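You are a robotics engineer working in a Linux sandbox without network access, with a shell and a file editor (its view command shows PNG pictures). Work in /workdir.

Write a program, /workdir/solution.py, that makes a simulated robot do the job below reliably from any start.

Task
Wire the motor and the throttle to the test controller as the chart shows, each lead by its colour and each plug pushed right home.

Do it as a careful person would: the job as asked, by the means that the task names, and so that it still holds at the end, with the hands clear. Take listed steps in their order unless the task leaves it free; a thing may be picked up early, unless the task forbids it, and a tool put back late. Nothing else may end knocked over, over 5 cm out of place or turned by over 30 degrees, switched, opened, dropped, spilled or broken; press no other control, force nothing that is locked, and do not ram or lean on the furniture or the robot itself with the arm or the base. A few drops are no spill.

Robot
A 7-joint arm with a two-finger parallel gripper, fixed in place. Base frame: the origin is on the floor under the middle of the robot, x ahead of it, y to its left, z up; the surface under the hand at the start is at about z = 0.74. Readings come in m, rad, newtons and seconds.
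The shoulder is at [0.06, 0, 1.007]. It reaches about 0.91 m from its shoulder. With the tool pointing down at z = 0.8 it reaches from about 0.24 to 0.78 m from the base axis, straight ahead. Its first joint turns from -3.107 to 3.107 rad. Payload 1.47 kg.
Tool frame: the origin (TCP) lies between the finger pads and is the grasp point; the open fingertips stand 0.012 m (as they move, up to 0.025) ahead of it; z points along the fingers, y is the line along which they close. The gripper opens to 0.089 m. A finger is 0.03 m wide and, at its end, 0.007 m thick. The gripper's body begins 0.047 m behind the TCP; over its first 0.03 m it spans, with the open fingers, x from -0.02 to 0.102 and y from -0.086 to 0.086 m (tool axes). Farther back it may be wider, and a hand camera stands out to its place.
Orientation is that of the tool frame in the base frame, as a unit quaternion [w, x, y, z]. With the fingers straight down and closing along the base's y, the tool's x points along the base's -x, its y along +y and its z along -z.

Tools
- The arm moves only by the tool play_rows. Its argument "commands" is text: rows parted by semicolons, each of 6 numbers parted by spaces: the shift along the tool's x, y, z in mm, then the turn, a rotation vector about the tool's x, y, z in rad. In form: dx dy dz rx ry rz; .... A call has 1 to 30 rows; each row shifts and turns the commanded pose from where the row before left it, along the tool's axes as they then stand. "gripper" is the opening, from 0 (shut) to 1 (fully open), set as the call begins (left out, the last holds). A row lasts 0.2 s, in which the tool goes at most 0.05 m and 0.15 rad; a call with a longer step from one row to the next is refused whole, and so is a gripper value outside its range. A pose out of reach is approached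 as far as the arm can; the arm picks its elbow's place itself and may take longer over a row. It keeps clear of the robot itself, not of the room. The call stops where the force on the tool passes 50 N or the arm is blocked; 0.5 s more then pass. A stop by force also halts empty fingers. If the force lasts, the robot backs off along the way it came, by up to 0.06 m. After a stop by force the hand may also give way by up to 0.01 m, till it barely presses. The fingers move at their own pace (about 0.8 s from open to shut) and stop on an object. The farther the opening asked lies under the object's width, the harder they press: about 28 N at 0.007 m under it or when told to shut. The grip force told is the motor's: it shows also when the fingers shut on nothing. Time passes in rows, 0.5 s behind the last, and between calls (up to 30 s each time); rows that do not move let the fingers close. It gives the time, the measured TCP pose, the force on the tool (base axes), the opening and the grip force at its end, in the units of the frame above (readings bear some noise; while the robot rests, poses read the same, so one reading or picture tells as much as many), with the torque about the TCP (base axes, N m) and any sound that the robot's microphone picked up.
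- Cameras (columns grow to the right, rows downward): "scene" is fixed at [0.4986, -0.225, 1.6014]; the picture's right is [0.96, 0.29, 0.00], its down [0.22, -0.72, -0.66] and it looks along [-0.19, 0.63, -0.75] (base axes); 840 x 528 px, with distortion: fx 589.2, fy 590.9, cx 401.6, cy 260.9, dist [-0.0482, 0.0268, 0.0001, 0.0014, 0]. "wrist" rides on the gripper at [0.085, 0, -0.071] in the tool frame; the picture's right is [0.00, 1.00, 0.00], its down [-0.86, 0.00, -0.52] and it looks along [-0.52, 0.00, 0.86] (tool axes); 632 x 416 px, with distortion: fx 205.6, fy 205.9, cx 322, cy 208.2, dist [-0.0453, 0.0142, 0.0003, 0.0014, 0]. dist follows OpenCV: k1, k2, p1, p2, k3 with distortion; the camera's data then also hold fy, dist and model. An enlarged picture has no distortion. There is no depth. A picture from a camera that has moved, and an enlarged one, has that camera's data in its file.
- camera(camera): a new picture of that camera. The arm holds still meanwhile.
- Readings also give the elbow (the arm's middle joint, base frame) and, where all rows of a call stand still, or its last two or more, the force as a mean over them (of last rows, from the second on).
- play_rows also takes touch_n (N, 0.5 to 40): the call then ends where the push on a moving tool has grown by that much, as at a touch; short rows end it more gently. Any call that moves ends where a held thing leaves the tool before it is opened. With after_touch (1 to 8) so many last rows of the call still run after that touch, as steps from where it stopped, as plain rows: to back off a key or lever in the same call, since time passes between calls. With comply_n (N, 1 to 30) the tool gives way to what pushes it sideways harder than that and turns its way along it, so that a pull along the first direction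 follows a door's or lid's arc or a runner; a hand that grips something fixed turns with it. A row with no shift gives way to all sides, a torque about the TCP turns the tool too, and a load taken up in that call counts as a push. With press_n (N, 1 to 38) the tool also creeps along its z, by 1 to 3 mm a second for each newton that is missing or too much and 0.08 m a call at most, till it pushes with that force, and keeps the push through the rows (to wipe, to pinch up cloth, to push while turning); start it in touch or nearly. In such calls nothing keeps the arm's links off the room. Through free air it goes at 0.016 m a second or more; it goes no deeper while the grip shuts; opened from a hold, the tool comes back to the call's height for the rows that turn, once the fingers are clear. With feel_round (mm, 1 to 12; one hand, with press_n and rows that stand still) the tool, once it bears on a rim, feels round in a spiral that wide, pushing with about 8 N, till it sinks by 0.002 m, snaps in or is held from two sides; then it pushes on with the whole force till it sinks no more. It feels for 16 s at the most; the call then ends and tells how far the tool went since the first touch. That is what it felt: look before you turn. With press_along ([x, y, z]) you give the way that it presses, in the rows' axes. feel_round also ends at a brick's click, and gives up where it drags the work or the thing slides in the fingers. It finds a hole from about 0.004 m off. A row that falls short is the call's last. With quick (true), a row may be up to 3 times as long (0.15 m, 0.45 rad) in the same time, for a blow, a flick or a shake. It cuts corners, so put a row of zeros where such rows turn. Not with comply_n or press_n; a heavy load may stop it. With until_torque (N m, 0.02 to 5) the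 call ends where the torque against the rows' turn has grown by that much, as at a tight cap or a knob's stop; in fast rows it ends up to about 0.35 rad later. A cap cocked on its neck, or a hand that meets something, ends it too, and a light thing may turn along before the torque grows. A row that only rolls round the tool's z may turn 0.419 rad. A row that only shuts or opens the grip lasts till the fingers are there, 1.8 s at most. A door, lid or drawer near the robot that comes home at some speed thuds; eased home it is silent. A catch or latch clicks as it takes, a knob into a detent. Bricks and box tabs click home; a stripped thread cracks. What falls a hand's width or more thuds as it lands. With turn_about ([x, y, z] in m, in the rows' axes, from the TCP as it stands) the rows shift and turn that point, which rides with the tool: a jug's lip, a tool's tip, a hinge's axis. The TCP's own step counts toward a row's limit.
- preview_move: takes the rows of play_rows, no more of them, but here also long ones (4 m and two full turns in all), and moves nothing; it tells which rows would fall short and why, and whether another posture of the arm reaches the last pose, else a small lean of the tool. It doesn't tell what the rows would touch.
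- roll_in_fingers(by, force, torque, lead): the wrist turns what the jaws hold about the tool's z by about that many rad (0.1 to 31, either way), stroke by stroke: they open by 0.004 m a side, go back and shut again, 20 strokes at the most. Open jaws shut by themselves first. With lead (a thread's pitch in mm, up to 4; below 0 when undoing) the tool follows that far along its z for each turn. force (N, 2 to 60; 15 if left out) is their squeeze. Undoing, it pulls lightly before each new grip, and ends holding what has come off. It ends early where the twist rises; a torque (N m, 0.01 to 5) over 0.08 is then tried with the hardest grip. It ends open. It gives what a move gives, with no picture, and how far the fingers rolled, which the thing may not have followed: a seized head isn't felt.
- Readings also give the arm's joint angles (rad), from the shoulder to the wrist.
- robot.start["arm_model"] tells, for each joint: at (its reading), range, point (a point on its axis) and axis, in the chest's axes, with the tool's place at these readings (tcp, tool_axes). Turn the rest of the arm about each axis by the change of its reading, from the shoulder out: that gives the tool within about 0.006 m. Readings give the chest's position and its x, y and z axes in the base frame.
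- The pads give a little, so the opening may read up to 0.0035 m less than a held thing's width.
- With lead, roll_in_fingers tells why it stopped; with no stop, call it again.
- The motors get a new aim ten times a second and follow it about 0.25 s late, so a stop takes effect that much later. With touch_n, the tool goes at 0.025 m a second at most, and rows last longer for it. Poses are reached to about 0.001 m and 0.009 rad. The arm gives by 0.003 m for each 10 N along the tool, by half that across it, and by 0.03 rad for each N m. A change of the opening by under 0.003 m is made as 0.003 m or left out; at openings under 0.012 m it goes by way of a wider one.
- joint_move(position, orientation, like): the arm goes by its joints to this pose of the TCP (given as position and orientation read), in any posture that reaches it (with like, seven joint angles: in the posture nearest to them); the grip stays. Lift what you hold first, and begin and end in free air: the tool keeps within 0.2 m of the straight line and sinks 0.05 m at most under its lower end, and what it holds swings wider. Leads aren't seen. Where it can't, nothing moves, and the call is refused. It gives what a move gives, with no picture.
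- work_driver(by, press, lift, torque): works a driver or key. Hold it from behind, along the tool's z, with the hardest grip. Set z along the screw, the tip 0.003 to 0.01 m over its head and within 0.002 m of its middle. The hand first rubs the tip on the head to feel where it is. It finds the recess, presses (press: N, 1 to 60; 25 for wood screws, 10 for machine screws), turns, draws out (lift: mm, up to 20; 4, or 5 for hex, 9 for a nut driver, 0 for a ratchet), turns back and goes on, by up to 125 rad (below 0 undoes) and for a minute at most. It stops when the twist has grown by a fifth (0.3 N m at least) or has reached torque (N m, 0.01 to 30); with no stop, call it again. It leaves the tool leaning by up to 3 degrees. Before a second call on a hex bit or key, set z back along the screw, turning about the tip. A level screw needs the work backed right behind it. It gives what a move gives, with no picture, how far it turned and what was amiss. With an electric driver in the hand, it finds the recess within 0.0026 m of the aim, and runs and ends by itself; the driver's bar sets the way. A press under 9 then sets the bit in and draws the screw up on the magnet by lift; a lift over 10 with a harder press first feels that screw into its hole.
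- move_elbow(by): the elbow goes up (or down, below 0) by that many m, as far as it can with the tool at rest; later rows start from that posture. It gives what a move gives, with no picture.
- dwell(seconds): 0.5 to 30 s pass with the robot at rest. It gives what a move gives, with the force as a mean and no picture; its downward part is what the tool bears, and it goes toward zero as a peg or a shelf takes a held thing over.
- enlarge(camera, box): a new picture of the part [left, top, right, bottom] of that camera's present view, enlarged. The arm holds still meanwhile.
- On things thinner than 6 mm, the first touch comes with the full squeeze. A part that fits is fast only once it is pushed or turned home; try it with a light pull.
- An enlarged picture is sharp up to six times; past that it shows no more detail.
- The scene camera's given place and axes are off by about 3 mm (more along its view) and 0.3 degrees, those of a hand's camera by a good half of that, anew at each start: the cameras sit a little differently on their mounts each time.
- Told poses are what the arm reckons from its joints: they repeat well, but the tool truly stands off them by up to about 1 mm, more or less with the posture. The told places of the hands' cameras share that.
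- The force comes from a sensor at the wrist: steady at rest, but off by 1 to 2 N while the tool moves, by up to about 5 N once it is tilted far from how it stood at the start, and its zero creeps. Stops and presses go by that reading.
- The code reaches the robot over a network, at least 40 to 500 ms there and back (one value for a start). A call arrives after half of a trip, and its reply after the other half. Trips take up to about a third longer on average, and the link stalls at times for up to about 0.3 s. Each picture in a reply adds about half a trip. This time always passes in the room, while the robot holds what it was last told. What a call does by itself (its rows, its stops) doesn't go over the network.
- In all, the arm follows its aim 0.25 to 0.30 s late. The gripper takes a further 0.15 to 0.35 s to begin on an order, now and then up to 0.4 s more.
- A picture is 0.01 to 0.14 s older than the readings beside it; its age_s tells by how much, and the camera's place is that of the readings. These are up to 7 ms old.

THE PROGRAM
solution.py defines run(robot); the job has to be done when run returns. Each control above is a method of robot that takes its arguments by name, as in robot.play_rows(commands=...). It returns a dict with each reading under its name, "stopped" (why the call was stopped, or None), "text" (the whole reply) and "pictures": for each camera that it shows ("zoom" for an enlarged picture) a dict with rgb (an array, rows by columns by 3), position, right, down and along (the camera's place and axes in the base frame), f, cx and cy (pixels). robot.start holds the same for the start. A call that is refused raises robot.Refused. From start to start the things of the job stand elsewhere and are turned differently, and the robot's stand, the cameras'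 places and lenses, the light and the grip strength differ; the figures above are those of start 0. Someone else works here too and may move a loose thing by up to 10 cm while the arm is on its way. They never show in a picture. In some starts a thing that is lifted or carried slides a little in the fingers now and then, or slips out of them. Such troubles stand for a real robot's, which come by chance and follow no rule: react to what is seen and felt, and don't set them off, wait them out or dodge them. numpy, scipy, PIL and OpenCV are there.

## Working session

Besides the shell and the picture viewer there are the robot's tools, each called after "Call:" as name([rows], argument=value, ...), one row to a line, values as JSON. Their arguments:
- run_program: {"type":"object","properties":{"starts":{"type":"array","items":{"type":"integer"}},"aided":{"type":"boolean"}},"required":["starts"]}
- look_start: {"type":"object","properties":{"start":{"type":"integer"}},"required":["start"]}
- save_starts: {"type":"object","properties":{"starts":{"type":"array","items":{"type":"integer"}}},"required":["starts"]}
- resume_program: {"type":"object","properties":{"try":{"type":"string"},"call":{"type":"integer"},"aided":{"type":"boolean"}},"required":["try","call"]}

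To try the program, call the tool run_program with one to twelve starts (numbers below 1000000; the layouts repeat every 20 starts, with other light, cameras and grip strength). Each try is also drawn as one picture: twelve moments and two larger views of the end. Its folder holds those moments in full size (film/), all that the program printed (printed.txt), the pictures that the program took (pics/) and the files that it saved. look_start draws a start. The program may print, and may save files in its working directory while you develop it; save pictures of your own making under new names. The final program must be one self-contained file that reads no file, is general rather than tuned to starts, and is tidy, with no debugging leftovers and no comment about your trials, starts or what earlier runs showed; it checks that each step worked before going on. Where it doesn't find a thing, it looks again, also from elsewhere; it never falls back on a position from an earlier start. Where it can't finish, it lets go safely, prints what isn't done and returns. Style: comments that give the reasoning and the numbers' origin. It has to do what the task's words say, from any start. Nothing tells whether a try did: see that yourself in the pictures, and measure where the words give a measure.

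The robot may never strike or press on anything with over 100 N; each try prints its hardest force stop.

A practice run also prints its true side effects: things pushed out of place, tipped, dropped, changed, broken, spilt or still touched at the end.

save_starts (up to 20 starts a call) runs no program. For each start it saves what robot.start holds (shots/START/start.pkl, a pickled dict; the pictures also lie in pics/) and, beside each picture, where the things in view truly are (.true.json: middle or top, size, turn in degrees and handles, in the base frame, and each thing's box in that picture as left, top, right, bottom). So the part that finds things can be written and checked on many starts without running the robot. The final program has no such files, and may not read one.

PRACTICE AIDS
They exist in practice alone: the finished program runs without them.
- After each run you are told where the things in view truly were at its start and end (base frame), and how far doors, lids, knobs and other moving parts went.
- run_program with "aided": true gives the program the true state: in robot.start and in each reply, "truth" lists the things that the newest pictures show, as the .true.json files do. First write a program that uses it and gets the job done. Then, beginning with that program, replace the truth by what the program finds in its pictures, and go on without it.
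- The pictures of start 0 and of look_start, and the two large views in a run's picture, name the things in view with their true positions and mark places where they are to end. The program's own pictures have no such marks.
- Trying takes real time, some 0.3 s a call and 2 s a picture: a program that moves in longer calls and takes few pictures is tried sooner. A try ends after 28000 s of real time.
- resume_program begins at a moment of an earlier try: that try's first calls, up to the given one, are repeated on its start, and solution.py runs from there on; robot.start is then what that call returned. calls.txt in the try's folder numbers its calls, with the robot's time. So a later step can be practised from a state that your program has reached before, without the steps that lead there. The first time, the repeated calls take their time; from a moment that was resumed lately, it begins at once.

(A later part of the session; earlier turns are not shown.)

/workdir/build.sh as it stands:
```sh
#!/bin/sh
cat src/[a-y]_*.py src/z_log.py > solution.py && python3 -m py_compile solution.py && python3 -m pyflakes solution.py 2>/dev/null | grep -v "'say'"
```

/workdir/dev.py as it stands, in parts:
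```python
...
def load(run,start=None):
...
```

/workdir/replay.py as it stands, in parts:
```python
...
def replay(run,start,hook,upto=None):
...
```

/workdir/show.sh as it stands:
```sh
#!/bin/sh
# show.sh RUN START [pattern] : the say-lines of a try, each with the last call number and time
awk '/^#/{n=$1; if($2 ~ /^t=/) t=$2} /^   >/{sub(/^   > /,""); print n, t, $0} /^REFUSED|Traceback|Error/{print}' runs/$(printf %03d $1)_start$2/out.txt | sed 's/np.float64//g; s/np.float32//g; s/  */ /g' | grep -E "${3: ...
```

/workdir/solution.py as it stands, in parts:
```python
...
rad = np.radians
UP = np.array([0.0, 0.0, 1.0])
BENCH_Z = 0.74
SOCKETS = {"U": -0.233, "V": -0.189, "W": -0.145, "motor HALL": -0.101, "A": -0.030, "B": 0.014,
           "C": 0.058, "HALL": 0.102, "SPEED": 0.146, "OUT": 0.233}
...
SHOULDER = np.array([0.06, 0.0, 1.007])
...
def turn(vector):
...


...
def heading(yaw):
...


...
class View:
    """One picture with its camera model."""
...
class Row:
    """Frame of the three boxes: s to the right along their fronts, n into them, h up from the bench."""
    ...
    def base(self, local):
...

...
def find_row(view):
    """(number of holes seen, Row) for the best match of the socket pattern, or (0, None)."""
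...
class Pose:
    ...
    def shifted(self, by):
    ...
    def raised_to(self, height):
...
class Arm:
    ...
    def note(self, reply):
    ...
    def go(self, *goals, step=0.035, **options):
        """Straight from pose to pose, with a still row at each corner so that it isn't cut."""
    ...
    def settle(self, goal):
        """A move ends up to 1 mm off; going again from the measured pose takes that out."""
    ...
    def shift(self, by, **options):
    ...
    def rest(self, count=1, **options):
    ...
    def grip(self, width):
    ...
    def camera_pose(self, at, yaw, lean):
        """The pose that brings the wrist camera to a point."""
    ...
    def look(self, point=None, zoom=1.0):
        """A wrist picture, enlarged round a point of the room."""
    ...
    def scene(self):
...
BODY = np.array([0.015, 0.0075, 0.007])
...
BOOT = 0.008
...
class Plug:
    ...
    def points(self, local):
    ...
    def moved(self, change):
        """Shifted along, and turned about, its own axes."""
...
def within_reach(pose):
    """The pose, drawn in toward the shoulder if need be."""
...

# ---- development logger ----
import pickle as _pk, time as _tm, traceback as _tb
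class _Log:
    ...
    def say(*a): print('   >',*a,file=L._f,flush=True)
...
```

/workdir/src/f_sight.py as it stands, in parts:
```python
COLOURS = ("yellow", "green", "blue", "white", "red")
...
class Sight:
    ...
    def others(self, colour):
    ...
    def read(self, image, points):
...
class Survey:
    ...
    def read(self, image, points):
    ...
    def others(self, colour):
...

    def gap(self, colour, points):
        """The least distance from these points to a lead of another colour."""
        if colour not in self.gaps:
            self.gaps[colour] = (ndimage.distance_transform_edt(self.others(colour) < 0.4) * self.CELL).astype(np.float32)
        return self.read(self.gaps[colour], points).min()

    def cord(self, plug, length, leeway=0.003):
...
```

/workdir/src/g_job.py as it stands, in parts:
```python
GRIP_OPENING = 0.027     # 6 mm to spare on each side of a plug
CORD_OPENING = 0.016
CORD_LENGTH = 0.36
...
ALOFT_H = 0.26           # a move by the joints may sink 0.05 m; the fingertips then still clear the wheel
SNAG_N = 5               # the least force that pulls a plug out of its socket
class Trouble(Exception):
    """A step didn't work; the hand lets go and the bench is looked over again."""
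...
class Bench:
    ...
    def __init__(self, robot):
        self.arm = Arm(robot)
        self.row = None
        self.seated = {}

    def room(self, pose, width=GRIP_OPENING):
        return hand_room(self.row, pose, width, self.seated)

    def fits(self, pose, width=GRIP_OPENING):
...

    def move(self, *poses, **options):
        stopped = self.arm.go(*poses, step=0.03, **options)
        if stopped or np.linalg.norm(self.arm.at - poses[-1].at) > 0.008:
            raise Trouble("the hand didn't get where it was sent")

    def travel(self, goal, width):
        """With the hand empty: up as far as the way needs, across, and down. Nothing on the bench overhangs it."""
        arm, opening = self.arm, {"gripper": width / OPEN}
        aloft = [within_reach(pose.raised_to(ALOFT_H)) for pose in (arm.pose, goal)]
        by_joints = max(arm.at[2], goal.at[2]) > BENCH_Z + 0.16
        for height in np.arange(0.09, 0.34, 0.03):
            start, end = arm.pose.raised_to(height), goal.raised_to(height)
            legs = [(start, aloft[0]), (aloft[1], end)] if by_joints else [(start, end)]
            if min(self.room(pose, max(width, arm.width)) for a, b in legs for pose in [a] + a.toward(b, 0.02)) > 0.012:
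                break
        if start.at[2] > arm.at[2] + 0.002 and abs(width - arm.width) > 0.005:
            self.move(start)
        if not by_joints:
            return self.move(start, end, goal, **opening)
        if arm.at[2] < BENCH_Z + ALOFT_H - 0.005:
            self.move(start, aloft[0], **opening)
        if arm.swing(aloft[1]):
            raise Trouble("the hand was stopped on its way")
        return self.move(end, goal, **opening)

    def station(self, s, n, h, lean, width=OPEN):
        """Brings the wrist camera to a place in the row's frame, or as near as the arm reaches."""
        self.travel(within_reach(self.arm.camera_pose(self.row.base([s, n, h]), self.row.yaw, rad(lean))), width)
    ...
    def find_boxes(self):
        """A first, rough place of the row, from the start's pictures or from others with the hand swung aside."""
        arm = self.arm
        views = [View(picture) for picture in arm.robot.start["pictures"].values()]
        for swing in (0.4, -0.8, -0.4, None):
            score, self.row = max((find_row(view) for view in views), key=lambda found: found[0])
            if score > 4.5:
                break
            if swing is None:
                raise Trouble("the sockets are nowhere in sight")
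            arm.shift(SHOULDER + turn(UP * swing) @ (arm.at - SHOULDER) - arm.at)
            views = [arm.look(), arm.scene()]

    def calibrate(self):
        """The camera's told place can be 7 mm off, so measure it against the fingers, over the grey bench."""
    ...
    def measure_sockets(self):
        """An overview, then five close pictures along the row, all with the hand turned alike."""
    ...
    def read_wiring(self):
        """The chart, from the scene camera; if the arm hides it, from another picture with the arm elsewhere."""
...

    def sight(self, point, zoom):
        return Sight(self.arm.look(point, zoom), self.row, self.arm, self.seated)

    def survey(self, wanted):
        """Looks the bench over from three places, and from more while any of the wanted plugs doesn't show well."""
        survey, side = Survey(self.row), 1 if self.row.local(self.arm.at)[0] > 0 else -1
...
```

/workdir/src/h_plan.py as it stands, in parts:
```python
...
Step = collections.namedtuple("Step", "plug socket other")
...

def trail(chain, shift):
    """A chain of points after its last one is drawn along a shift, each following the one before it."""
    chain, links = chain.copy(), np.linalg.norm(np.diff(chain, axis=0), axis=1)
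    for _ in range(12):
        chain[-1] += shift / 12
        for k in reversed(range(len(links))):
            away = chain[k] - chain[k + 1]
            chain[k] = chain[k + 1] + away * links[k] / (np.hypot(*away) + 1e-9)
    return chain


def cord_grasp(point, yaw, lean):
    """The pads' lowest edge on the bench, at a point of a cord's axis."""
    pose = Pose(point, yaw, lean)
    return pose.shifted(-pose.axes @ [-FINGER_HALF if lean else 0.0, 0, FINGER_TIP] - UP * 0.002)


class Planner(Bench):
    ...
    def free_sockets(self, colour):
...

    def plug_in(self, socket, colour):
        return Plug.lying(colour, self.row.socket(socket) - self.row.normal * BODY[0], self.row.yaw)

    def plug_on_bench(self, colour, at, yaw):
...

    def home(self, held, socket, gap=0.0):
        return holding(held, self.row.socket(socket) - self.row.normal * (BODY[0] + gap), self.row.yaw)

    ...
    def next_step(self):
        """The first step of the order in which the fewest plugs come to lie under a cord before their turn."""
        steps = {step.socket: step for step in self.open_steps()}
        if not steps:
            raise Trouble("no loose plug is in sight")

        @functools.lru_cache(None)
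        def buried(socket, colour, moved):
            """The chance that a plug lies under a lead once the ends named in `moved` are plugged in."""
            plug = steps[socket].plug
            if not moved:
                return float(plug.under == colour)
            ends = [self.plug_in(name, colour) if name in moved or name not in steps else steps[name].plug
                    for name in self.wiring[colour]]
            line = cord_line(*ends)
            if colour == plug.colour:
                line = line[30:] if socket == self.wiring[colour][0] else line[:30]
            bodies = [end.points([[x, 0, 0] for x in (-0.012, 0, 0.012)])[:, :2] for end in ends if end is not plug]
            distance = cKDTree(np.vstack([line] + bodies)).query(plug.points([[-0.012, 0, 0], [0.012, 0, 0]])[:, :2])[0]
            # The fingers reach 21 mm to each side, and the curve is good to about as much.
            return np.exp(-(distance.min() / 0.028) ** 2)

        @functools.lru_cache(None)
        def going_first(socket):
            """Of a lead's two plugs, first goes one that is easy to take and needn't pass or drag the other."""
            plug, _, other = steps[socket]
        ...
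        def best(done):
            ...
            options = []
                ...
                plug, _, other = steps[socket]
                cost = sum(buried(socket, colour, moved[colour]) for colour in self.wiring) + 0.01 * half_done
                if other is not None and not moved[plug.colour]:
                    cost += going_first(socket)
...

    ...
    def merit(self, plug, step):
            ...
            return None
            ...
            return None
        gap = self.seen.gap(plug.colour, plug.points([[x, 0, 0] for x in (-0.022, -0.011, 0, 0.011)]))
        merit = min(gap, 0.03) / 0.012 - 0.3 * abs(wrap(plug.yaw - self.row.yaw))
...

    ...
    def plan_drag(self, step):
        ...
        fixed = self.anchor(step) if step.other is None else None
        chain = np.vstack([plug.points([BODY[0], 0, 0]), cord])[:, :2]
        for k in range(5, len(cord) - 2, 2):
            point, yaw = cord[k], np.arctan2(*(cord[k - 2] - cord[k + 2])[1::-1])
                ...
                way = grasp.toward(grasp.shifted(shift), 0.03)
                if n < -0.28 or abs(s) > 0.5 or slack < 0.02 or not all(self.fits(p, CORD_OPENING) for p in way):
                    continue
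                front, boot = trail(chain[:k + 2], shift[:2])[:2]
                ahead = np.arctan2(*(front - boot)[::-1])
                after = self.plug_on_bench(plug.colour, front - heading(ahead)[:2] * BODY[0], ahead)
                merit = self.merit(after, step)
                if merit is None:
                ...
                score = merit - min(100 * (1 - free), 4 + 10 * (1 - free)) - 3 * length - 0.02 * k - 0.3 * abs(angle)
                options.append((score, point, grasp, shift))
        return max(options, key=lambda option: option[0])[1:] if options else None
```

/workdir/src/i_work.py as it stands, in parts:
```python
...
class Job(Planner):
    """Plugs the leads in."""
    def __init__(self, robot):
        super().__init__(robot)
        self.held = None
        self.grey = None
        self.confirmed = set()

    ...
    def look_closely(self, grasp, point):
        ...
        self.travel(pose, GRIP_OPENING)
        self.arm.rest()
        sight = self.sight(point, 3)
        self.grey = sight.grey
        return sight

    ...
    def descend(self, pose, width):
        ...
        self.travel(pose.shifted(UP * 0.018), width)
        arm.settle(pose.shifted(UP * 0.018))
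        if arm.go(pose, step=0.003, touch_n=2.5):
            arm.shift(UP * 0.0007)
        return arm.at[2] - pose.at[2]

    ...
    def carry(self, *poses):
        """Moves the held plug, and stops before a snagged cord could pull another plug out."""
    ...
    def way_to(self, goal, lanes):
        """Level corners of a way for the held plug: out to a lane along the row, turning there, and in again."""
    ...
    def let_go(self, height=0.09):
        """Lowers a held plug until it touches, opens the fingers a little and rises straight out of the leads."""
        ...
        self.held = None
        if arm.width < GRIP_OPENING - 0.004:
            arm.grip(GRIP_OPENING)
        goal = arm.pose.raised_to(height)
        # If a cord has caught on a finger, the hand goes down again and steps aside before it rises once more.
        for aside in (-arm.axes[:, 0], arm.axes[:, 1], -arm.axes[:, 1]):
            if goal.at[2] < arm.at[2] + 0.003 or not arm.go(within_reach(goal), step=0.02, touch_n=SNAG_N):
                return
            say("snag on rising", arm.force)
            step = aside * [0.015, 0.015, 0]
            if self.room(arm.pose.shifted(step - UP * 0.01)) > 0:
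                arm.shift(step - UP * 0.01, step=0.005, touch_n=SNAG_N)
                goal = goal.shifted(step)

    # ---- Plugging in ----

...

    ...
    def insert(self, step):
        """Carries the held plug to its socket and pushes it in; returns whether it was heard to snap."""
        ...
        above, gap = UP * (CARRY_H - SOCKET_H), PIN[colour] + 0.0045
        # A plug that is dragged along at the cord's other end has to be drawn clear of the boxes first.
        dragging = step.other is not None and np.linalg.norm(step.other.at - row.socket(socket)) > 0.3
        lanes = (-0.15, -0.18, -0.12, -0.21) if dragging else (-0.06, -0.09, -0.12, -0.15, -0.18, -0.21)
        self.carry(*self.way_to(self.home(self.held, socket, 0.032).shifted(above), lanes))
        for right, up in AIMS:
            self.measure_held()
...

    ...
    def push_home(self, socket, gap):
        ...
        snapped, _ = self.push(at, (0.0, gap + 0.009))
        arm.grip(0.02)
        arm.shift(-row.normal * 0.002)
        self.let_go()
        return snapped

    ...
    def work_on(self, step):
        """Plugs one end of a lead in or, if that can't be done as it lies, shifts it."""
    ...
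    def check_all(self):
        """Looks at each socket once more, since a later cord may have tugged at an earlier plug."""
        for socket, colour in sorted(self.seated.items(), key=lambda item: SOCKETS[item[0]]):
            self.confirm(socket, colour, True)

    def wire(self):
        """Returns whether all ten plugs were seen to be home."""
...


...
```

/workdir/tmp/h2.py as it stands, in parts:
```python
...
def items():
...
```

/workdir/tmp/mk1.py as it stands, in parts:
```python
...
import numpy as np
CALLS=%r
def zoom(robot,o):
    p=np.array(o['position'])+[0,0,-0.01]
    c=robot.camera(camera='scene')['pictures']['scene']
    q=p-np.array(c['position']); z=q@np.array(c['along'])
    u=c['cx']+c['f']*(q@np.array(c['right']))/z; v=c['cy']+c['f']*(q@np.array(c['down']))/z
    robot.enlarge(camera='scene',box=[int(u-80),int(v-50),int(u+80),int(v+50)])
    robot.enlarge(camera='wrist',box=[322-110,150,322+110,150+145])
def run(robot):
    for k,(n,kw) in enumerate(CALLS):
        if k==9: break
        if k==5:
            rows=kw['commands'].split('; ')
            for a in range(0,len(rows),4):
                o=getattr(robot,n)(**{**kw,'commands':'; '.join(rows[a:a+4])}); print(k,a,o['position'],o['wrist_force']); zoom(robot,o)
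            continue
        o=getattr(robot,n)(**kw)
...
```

```bash
cd /workdir && mkdir -p tmp/src_011 && cp src/*.py tmp/src_011/ && python3 - <<'EOF'
import re
def sub(path, old, new):
    s=open(path).read(); assert s.count(old)==1,(path,old,s.count(old)); open(path,'w').write(s.replace(old,new))
g='src/g_job.py'
sub(g,'''        self.seated = {}

    def room''','''        self.seated = {}
        self.among_leads = False
        self.free_force = self.arm.force

    def room''')
sub(g,'''    def move(self, *poses, **options):
        stopped = self.arm.go(*poses, step=0.03, **options)
        if stopped or np.linalg.norm(self.arm.at - poses[-1].at) > 0.008:
            raise Trouble("the hand didn't get where it was sent")
''','''    def move(self, *poses, **options):
        """Once the fingers have been among the leads, the hand feels its way until it has been aloft again."""
        if self.among_leads:
            options["touch_n"] = SNAG_N
        stopped = self.arm.go(*poses, step=0.03, **options)
        if stopped or np.linalg.norm(self.arm.at - poses[-1].at) > 0.008:
            raise Trouble("the hand didn't get where it was sent")

    def rise(self, height):
        """Straight up. A taut cord can cling to a finger's edge; then the hand gives way to it till it drops off."""
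        arm = self.arm
        for _ in range(8):
            pull = arm.force - self.free_force
            if self.among_leads and np.linalg.norm(pull) > 1.5:
                say("give way", pull.round(1), round(arm.at[2] - BENCH_Z, 3))
                ways = [arm.pose.shifted(pull / np.linalg.norm(pull) * length).raised_to(0.035)
                        for length in (0.035, 0.02, 0.01, 0.004)]
                arm.go(next((way for way in ways if self.fits(way, arm.width)), arm.pose), step=0.005, touch_n=SNAG_N)
            if arm.go(within_reach(arm.pose.raised_to(height)), step=0.02, touch_n=3):
                say("snag on rising", (arm.force - self.free_force).round(1), round(arm.at[2] - BENCH_Z, 3))
                continue
            # No cord that is plugged in at both ends reaches as high as ALOFT_H.
            self.among_leads &= height < ALOFT_H
            if not self.among_leads or np.linalg.norm(arm.force - self.free_force) < 1.5:
                return
        raise Trouble("a cord has caught on the hand")
''')
sub(g,'''        if arm.at[2] < BENCH_Z + ALOFT_H - 0.005:
            self.move(start, aloft[0], **opening)
''','''        if self.among_leads:
            self.rise(ALOFT_H)
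        elif arm.at[2] < BENCH_Z + ALOFT_H - 0.005:
            self.move(start, aloft[0])
''')
sub(g,'''        self.arm.rest()

    def find_boxes''','''        self.arm.rest()

    def find_boxes''')
sub(g,'''        """A first, rough place of the row, from the start's pictures or from others with the hand swung aside."""
        arm = self.arm
        views = [View(picture) for picture in arm.robot.start["pictures"].values()]
        for swing in (0.4, -0.8, -0.4, None):
            score, self.row = max((find_row(view) for view in views), key=lambda found: found[0])
            if score > 4.5:
                break
            if swing is None:
                raise Trouble("the sockets are nowhere in sight")
            arm.shift(SHOULDER + turn(UP * swing) @ (arm.at - SHOULDER) - arm.at)
            views = [arm.look(), arm.scene()]
''','''        """A first, rough place of the row: from the start's pictures, or looking outward from near the robot."""
        arm = self.arm
        views = [View(picture) for picture in arm.robot.start["pictures"].values()]
        looks = [(arm.pose.yaw - arm.pose.twist + swing, radius)
                 for radius in (0.38, 0.30) for swing in (-0.4, -0.9, 0.1, -1.4, 0.6)]
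        while True:
            score, row = max((find_row(view) for view in views), key=lambda found: found[0])
            say("rough row", score)
            if score > 4.5:
                self.row = row
                return
            if not looks:
                raise Trouble("the sockets are nowhere in sight")
            yaw, radius = looks.pop(0)
            camera = SHOULDER * [1, 1, 0] + heading(yaw) * radius + UP * (BENCH_Z + 0.34)
            arm.swing(arm.camera_pose(camera, yaw, rad(25)))
            arm.rest()
            views = [arm.look(), arm.look(camera + heading(yaw) * 0.2 - UP * 0.3, 1.5), arm.scene()]
''')
sub(g,'''    def sight(self, point, zoom):
        return''','''    def sight(self, point, zoom):
        """The hand rests in free air for a sight, so this is also where the force sensor's zero is taken."""
        if not self.among_leads:
            self.free_force = self.arm.force
        return''')

h='src/h_plan.py'
s=open(h).read(); a=s.index('def trail('); b=s.index('def cord_grasp'); open(h,'w').write(s[:a]+s[b:])
sub(h,'''    def home(self, held''','''    def towed(self, plug, point, length):
        """A loose plug after its cord is taken to a point, `length` from its middle: it follows once that is straight."""
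        away = (plug.at - point) * [1, 1, 0]
        if np.linalg.norm(away) <= length:
            return plug
        return self.plug_on_bench(plug.colour, point + away * length / np.linalg.norm(away), np.arctan2(away[1], away[0]))

    def left_behind(self, step, lane):
        """The lead's other plug, once this one has been carried along a lane in front of the row to its socket."""
        plug = step.other
        for n in (lane, -BODY[0]):
            # The cord loses 30 mm in the bend behind the carried plug.
            boot = self.row.base([SOCKETS[step.socket], n - BODY[0] - BOOT, 0])
            plug = self.towed(plug, boot, CORD_LENGTH + BODY[0] + BOOT - 0.03)
        return plug

    def lanes(self, step):
        """How far in front of the row a plug is best carried. A far lane draws a towed plug clear of the boxes."""
        if step.other is None or np.linalg.norm(step.other.at - self.row.socket(step.socket)) < 0.3:
            return -0.06, -0.09, -0.12, -0.15, -0.18, -0.21
        second = next(name for name in self.wiring[step.plug.colour] if name != step.socket)

        def worth(lane):
            plug = self.left_behind(step, lane)
            merit = self.merit(plug, Step(plug, second, None))
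            return -10 - lane if merit is None else merit + 2 * lane

        return sorted((-0.12, -0.15, -0.18, -0.21, -0.235), key=worth, reverse=True)

    def home(self, held''')
sub(h,'''        @functools.lru_cache(None)
        def buried(socket, colour, moved):
            """The chance that a plug lies under a lead once the ends named in `moved` are plugged in."""
            plug = steps[socket].plug
            if not moved:
                return float(plug.under == colour)
            ends = [self.plug_in(name, colour) if name in moved or name not in steps else steps[name].plug
                    for name in self.wiring[colour]]
''','''        @functools.lru_cache(None)
        def place(socket, colour, moved):
            """A lead's plug once the ends named in `moved` are plugged in."""
            if socket in moved or socket not in steps:
                return self.plug_in(socket, colour)
            return self.left_behind(steps[moved[0]], -0.2) if moved else steps[socket].plug

        @functools.lru_cache(None)
        def buried(plug, socket, colour, moved):
            """The chance that a plug lies under a lead by then."""
            if not moved and plug is steps[socket].plug:
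                return float(plug.under == colour)
            ends = [place(name, colour, moved) for name in self.wiring[colour]]
''')
sub(h,'''                cost = sum(buried(socket, colour, moved[colour]) for colour in self.wiring) + 0.01 * half_done
''','''                now = place(socket, plug.colour, moved[plug.colour])
                cost = sum(buried(now, socket, colour, moved[colour]) for colour in self.wiring) + 0.01 * half_done
''')
sub(h,'''        chain = np.vstack([plug.points([BODY[0], 0, 0]), cord])[:, :2]
''','')
sub(h,'''                if n < -0.28 or abs(s) > 0.5 or slack < 0.02 or not all(self.fits(p, CORD_OPENING) for p in way):
                    continue
                front, boot = trail(chain[:k + 2], shift[:2])[:2]
                ahead = np.arctan2(*(front - boot)[::-1])
                after = self.plug_on_bench(plug.colour, front - heading(ahead)[:2] * BODY[0], ahead)
                merit''','''                after = self.towed(plug, point + shift, 0.006 * k + BODY[0] + BOOT)
                if n < -0.28 or abs(s) > 0.5 or slack < 0.02 or np.linalg.norm(after.at - plug.at) < 0.015:
                    continue
                if not all(self.fits(pose, CORD_OPENING) for pose in way):
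                    continue
                merit''')
sub(h,'''                options.append((score, point, grasp, shift))''','''                # Fingers that are drawn through the loop of a plugged-in lead pull it taut.
                score -= 2 * (self.seen.gap(plug.colour, np.linspace(point, point + shift, 30), self.loops()) < 0.012)
                options.append((score, point, grasp, shift))''')
sub(h,'''    def plug_in(self''','''    def loops(self):
        return tuple(colour for colour in self.wiring if not self.free_sockets(colour))

    def plug_in(self''')
f='src/f_sight.py'
sub(f,'''    def gap(self, colour, points):
        """The least distance from these points to a lead of another colour."""
        if colour not in self.gaps:
            self.gaps[colour] = (ndimage.distance_transform_edt(self.others(colour) < 0.4) * self.CELL).astype(np.float32)
        return self.read(self.gaps[colour], points).min()
''','''    def gap(self, points, colours):
        """The least distance from these points to a lead of one of the colours."""
        for colour in set(colours) - set(self.gaps):
            self.gaps[colour] = (ndimage.distance_transform_edt(self.maps[colour] < 0.4) * self.CELL).astype(np.float32)
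        return min((self.read(self.gaps[colour], points).min() for colour in colours), default=np.inf)
''')
sub(h,'self.seen.gap(plug.colour, np.linspace(point, point + shift, 30), self.loops())','self.seen.gap(np.linspace(point, point + shift, 30), self.loops())')
sub(h,'''self.seen.gap(plug.colour, plug.points([[x, 0, 0] for x in (-0.022, -0.011, 0, 0.011)]))''','''self.seen.gap(plug.points([[x, 0, 0] for x in (-0.022, -0.011, 0, 0.011)]), set(COLOURS) - {plug.colour})''')

w='src/i_work.py'
sub(w,'''        arm.settle(pose.shifted(UP * 0.018))
''','''        arm.settle(pose.shifted(UP * 0.018))
        self.among_leads = True
''')
s=open(w).read(); a=s.index('        if arm.width < GRIP_OPENING - 0.004:\n'); b=s.index('    # ---- Plugging in')
open(w,'w').write(s[:a]+'''        if arm.width < GRIP_OPENING - 0.004:
            arm.grip(GRIP_OPENING if arm.width > 0.008 else CORD_OPENING)
        self.rise(height)

    def leave_socket(self, width):
        """Opens the fingers and backs off first, as a push may have brought their tips up to the panel."""
        self.held = None
        self.arm.grip(width)
        self.arm.shift(-self.row.normal * 0.003)
        self.rise(0.09)

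'''+s[b:])
sub(w,'''        # A plug that is dragged along at the cord's other end has to be drawn clear of the boxes first.
        dragging = step.other is not None and np.linalg.norm(step.other.at - row.socket(socket)) > 0.3
        lanes = (-0.15, -0.18, -0.12, -0.21) if dragging else (-0.06, -0.09, -0.12, -0.15, -0.18, -0.21)
        self.carry(*self.way_to(self.home(self.held, socket, 0.032).shifted(above), lanes))
''','''        self.carry(*self.way_to(self.home(self.held, socket, 0.032).shifted(above), self.lanes(step)))
''')
sub(w,'''        arm.grip(0.02)
        arm.shift(-row.normal * 0.002)
        self.let_go()
''','''        self.leave_socket(0.02)
''')
sub(w,'''                self.held = None
                self.let_go()
                return self.confirm''','''                self.leave_socket(GRIP_OPENING)
                return self.confirm''')
sub(w,'''        for socket, colour in sorted(self.seated''','''        self.rise(ALOFT_H)
        for socket, colour in sorted(self.seated''')
s=open(w).read(); a=s.index('    def wire(self):')
open(w,'w').write(s[:a]+'''    def prepare(self):
        self.find_boxes()
        self.calibrate()
        self.measure_sockets()
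        self.wiring = self.read_wiring()

    def wire(self):
        """Returns once all ten plugs have been seen to be home."""
        # Ten plugs take ten rounds; the rest are for clearing awkward plugs and for second tries.
        for _ in range(45):
            wanted = {colour: len(self.free_sockets(colour)) for colour in self.wiring if self.free_sockets(colour)}
            socket = None
            try:
                if not wanted:
                    return self.check_all()
                self.seen = self.survey(wanted)
                step = self.next_step()
                socket = step.socket
                self.work_on(step)
            except (Trouble, self.arm.robot.Refused) as trouble:
                print("Trying again: %s." % str(trouble)[:80])
                say("TROUBLE", trouble)
                self.failures[socket] += 1
                self.let_go(ALOFT_H)
        raise Trouble("too many steps have failed")


def run(robot):
    job = Job(robot)
    try:
        try:
            job.prepare()
            job.wire()
        finally:
            job.let_go(ALOFT_H)
        print("All ten plugs are home.")
    except (Trouble, robot.Refused) as trouble:
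        print("Giving up: %s." % trouble)
        print("Not seen to be wired: %s." % (", ".join(name for name in SOCKETS if name not in job.confirmed) or "none"))
''')
EOF
./build.sh; cat > mkresume.py <<'EOF'
# mkresume.py RUN START CALL [N]: appends to the built solution.py a harness that restores the try's state at CALL,
# repeats its next N calls, and goes on with let_go + wire.
import sys,re; sys.path.insert(0,'.')
from dev import *
import pickle,os
run,st,call=map(int,sys.argv[1:4]); n=int(sys.argv[4]) if len(sys.argv)>4 else 0
cache='tmp/state_%d_%d_%d.pkl'%(run,st,call)
if not os.path.exists(cache):
    from replay import replay
    box={}
    def hook(ns):
        i=ns['Job'].__init__
        def init(self,r): i(self,r); box['j']=self
        ns['Job'].__init__=init
    try: replay(run,st,hook,call)
    except BaseException as e: print('replay',repr(e))
    j=box['j']
    pickle.dump(dict(row=(j.row.origin.tolist(),float(j.row.yaw)),seated=dict(j.seated),wiring=j.wiring,eye=j.arm.eye_error.tolist(),grey=j.grey.tolist()),open(cache,'wb'))
S=pickle.load(open(cache,'rb'))
L=[e for e in load(run,st) if isinstance(e[2],dict)]
calls=[(nm,{k:(np.array(v).tolist() if isinstance(v,list) else float(v) if isinstance(v,np.floating) else v) for k,v in kw.items()}) for nm,kw,o in L[call+1:call+1+n]]
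s=open('solution.py').read()
s=s.replace('\n# ---- development logger','''
S=%r
CALLS=%r
def prepare(self):
    self.row=Row(*S['row']); self.seated=S['seated']; self.wiring=S['wiring']; self.arm.eye_error=np.array(S['eye']); self.grey=np.array(S['grey'],np.float32)
    for nm,kw in CALLS:
        o=getattr(self.arm.robot,nm)(**kw)
        if nm not in ('camera','enlarge'): self.arm.note(o)
    self.among_leads=True
    self.let_go()
Job.prepare=prepare
_run0=run
def run(robot):
    o=robot.play_rows(commands='0 0 0 0 0 0'); o['pictures']=robot.camera(camera='wrist')['pictures']; robot.start=o
    _run0(robot)
# ---- development logger'''%(S,calls))
open('solution.py','w').write(s); print(S['seated'])
EOF
timeout 560 python3 mkresume.py 11 22 538 9 && python3 -m py_compile solution.py
```

```text
{'U': 'yellow', 'B': 'blue', 'A': 'yellow', 'W': 'blue', 'HALL': 'white', 'motor HALL': 'white', 'SPEED': 'red', 'OUT': 'red', 'C': 'green'}
```

Call:
resume_program(try="011_start22", call=538)

```text
start 22: the program ran to its end; ended at 1125 s after 94 calls; force stops 0; side effects: none; picture: runs/013_start22/film.png
truly, at the start (base frame, m): yellow lead middle [0.342, 0.313, 0.744]; yellow plug middle [0.462, 0.285, 0.747], turned -122.0 degrees; yellow plug middle [0.42, 0.217, 0.747], turned -122.0 degrees; green lead middle [0.436, 0.42, 0.743]; green plug middle [0.551, 0.466, 0.747], turned -87.0 degrees; green plug middle [0.555, 0.387, 0.747], turned -86.0 degrees; blue lead middle [0.386, 0.237, 0.743]; blue plug middle [0.509, 0.226, 0.747], turned -114.0 degrees; blue plug middle [0.477, 0.153, 0.747], turned -114.0 degrees; white lead middle [0.307, 0.021, 0.743]; white plug middle [0.416, 0.082, 0.747], turned -79.0 degrees; white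 plug middle [0.431, 0.004, 0.747], turned -79.0 degrees; red lead middle [0.381, -0.208, 0.743]; red plug middle [0.485, -0.138, 0.747], turned -74.0 degrees; red plug middle [0.507, -0.215, 0.747], turned -74.0 degrees
truly, at the end (base frame, m): yellow lead middle [0.439, 0.251, 0.762]; yellow plug middle [0.546, 0.351, 0.78], turned -90.0 degrees; yellow plug middle [0.545, 0.148, 0.78], turned -92.0 degrees; green lead middle [0.446, 0.185, 0.764]; green plug middle [0.546, 0.307, 0.78], turned -91.0 degrees; green plug middle [0.546, 0.06, 0.78], turned -90.0 degrees; blue lead middle [0.435, 0.183, 0.757]; blue plug middle [0.546, 0.263, 0.78], turned -90.0 degrees; blue plug middle [0.546, 0.104, 0.78], turned -90.0 degrees; white lead middle [0.439, 0.119, 0.762]; white plug middle [0.547, 0.219, 0.78], turned -90.0 degrees; white plug middle [0.547, 0.016, 0.78], turned -90.0 degrees; red lead middle [0.431, -0.069, 0.76]; red plug middle [0.548, -0.028, 0.78], turned -90.0 degrees; red plug middle [0.548, -0.115, 0.78], turned -90.0 degrees; wiring chart middle [0.858, 0.006, 0.928], turned -95.0 degrees
All ten plugs are home.
```

```bash
cd /workdir && ./build.sh; sed -n 10,24p runs/013_start22/out.txt | sed 's/T=\[[^]]*\]//; s/J=\[[^]]*\]//' | cut -c1-170; ./show.sh 13 22 'seated' | cut -c1-70 | tr '\n' '|'
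```

```text
#10 t=966.3 {'commands': '1 rows', 'gripper': 0.30337078651685395} p=[0.3916, 0.2064, 0.7718] F=[2.3, -0.1, 0.2]  w=0.0264 g=0.1  mean force: [2.02, -0.34, 0.26] (7.7s)
#11 t=969.8 {'commands': '4 rows', 'touch_n': 5} p=[0.3923, 0.2062, 0.8298] F=[3.7, -0.8, -1.1]  w=0.0264 g=0.1   (13.5s)
   > give way [ 3.9 -0.5 -1. ] 0.09
#12 t=972.6 {'commands': '9 rows', 'touch_n': 5} p=[0.4252, 0.2016, 0.8205] F=[-0.5, -0.2, 0.0]  w=0.0264 g=0.1   (9.2s)
#13 t=974.1 {'commands': '2 rows', 'touch_n': 3} p=[0.4253, 0.2016, 0.8307] F=[-0.3, -0.2, 0.1]  w=0.0264 g=0.1   (1.2s)
#14 t=982.0 {'commands': '10 rows', 'touch_n': 3} p=[0.4259, 0.2017, 0.9997] F=[-0.2, -0.4, -0.1]  w=0.0264 g=0.1   (5.6s)
#15 t=984.8 {'position': [0.43194681920158357, 0.4178376594322204, 1.0256069900071476], 'orientation': [np.float64(7.09460133022386e-05), np.float64(0.9876882390214867), 
#16 t=986.8 {'commands': '2 rows', 'gripper': 1.0} p=[0.4321, 0.4177, 1.0254] F=[-0.6, -0.3, 0.2]  w=0.0889 g=0.1   (1.4s)
#17 t=987.9 {'commands': '1 rows'} p=[0.4321, 0.4177, 1.0254] F=[-0.5, -0.3, 0.2]  w=0.0889 g=0.0  mean force: [-0.44, -0.29, 0.24] (0.8s)
#18 enlarge {'camera': 'wrist', 'box': [135, 57, 507, 301]} 
#19 t=991.0 {'position': [0.38167472835475036, 0.11788313474241391, 1.0256069900071476], 'orientation': [np.float64(7.09460133022386e-05), np.float64(0.9876882390214867),
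#20 t=992.4 {'commands': '2 rows', 'gripper': 1.0} p=[0.3822, 0.1187, 1.0261] F=[0.0, -0.3, 0.2]  w=0.0889 g=0.0   (1.1s)
#21 t=993.6 {'commands': '1 rows'} p=[0.3822, 0.1187, 1.0261] F=[-0.1, -0.3, 0.3]  w=0.0889 g=0.0  mean force: [-0.07, -0.3, 0.24] (0.9s)
#22 enlarge {'camera': 'wrist', 'box': [135, 58, 507, 302]} 
#23 t=997.1 {'position': [0.43140259637200756, -0.18216209375232195, 1.0256069900071476], 'orientation': [np.float64(7.09460133022386e-05), np.float64(0.9876882390214867)
#61 t=1064.8 seated V [ 0.3 -0.3 0.3] 0.92 1.0|#66 t=1080.5 seated U [-0. -0.7 0.4] 0.93 1.0|#69 t=1084.4 seated V [ 0.1 -0.2 0.1] 0.94 1.0|#72 t=1088.1 seated W [ 0.1 -0.4 0.2] 0.92 1.0|#75 t=1091.9 seated motor HALL [ 0. -0.3 0.6] 0.9 1.0|#78 t=1095.9 seated A [0.2 0.4 0.7] 0.91 1.0|#81 t=1099.8 seated B [ 0.1 -0.1 0.3] 0.93 1.0|#84 t=1103.8 seated C [ 0.4 -0.2 0. ] 0.93 1.0|#87 t=1107.7 seated HALL [0.4 0.4 0.5] 0.91 1.0|#90 t=1111.6 seated SPEED [0.4 0.1 0.2] 0.92 1.0|#93 t=1115.8 seated OUT [0.6 0.5 0.2] 0.92 1.0|
```

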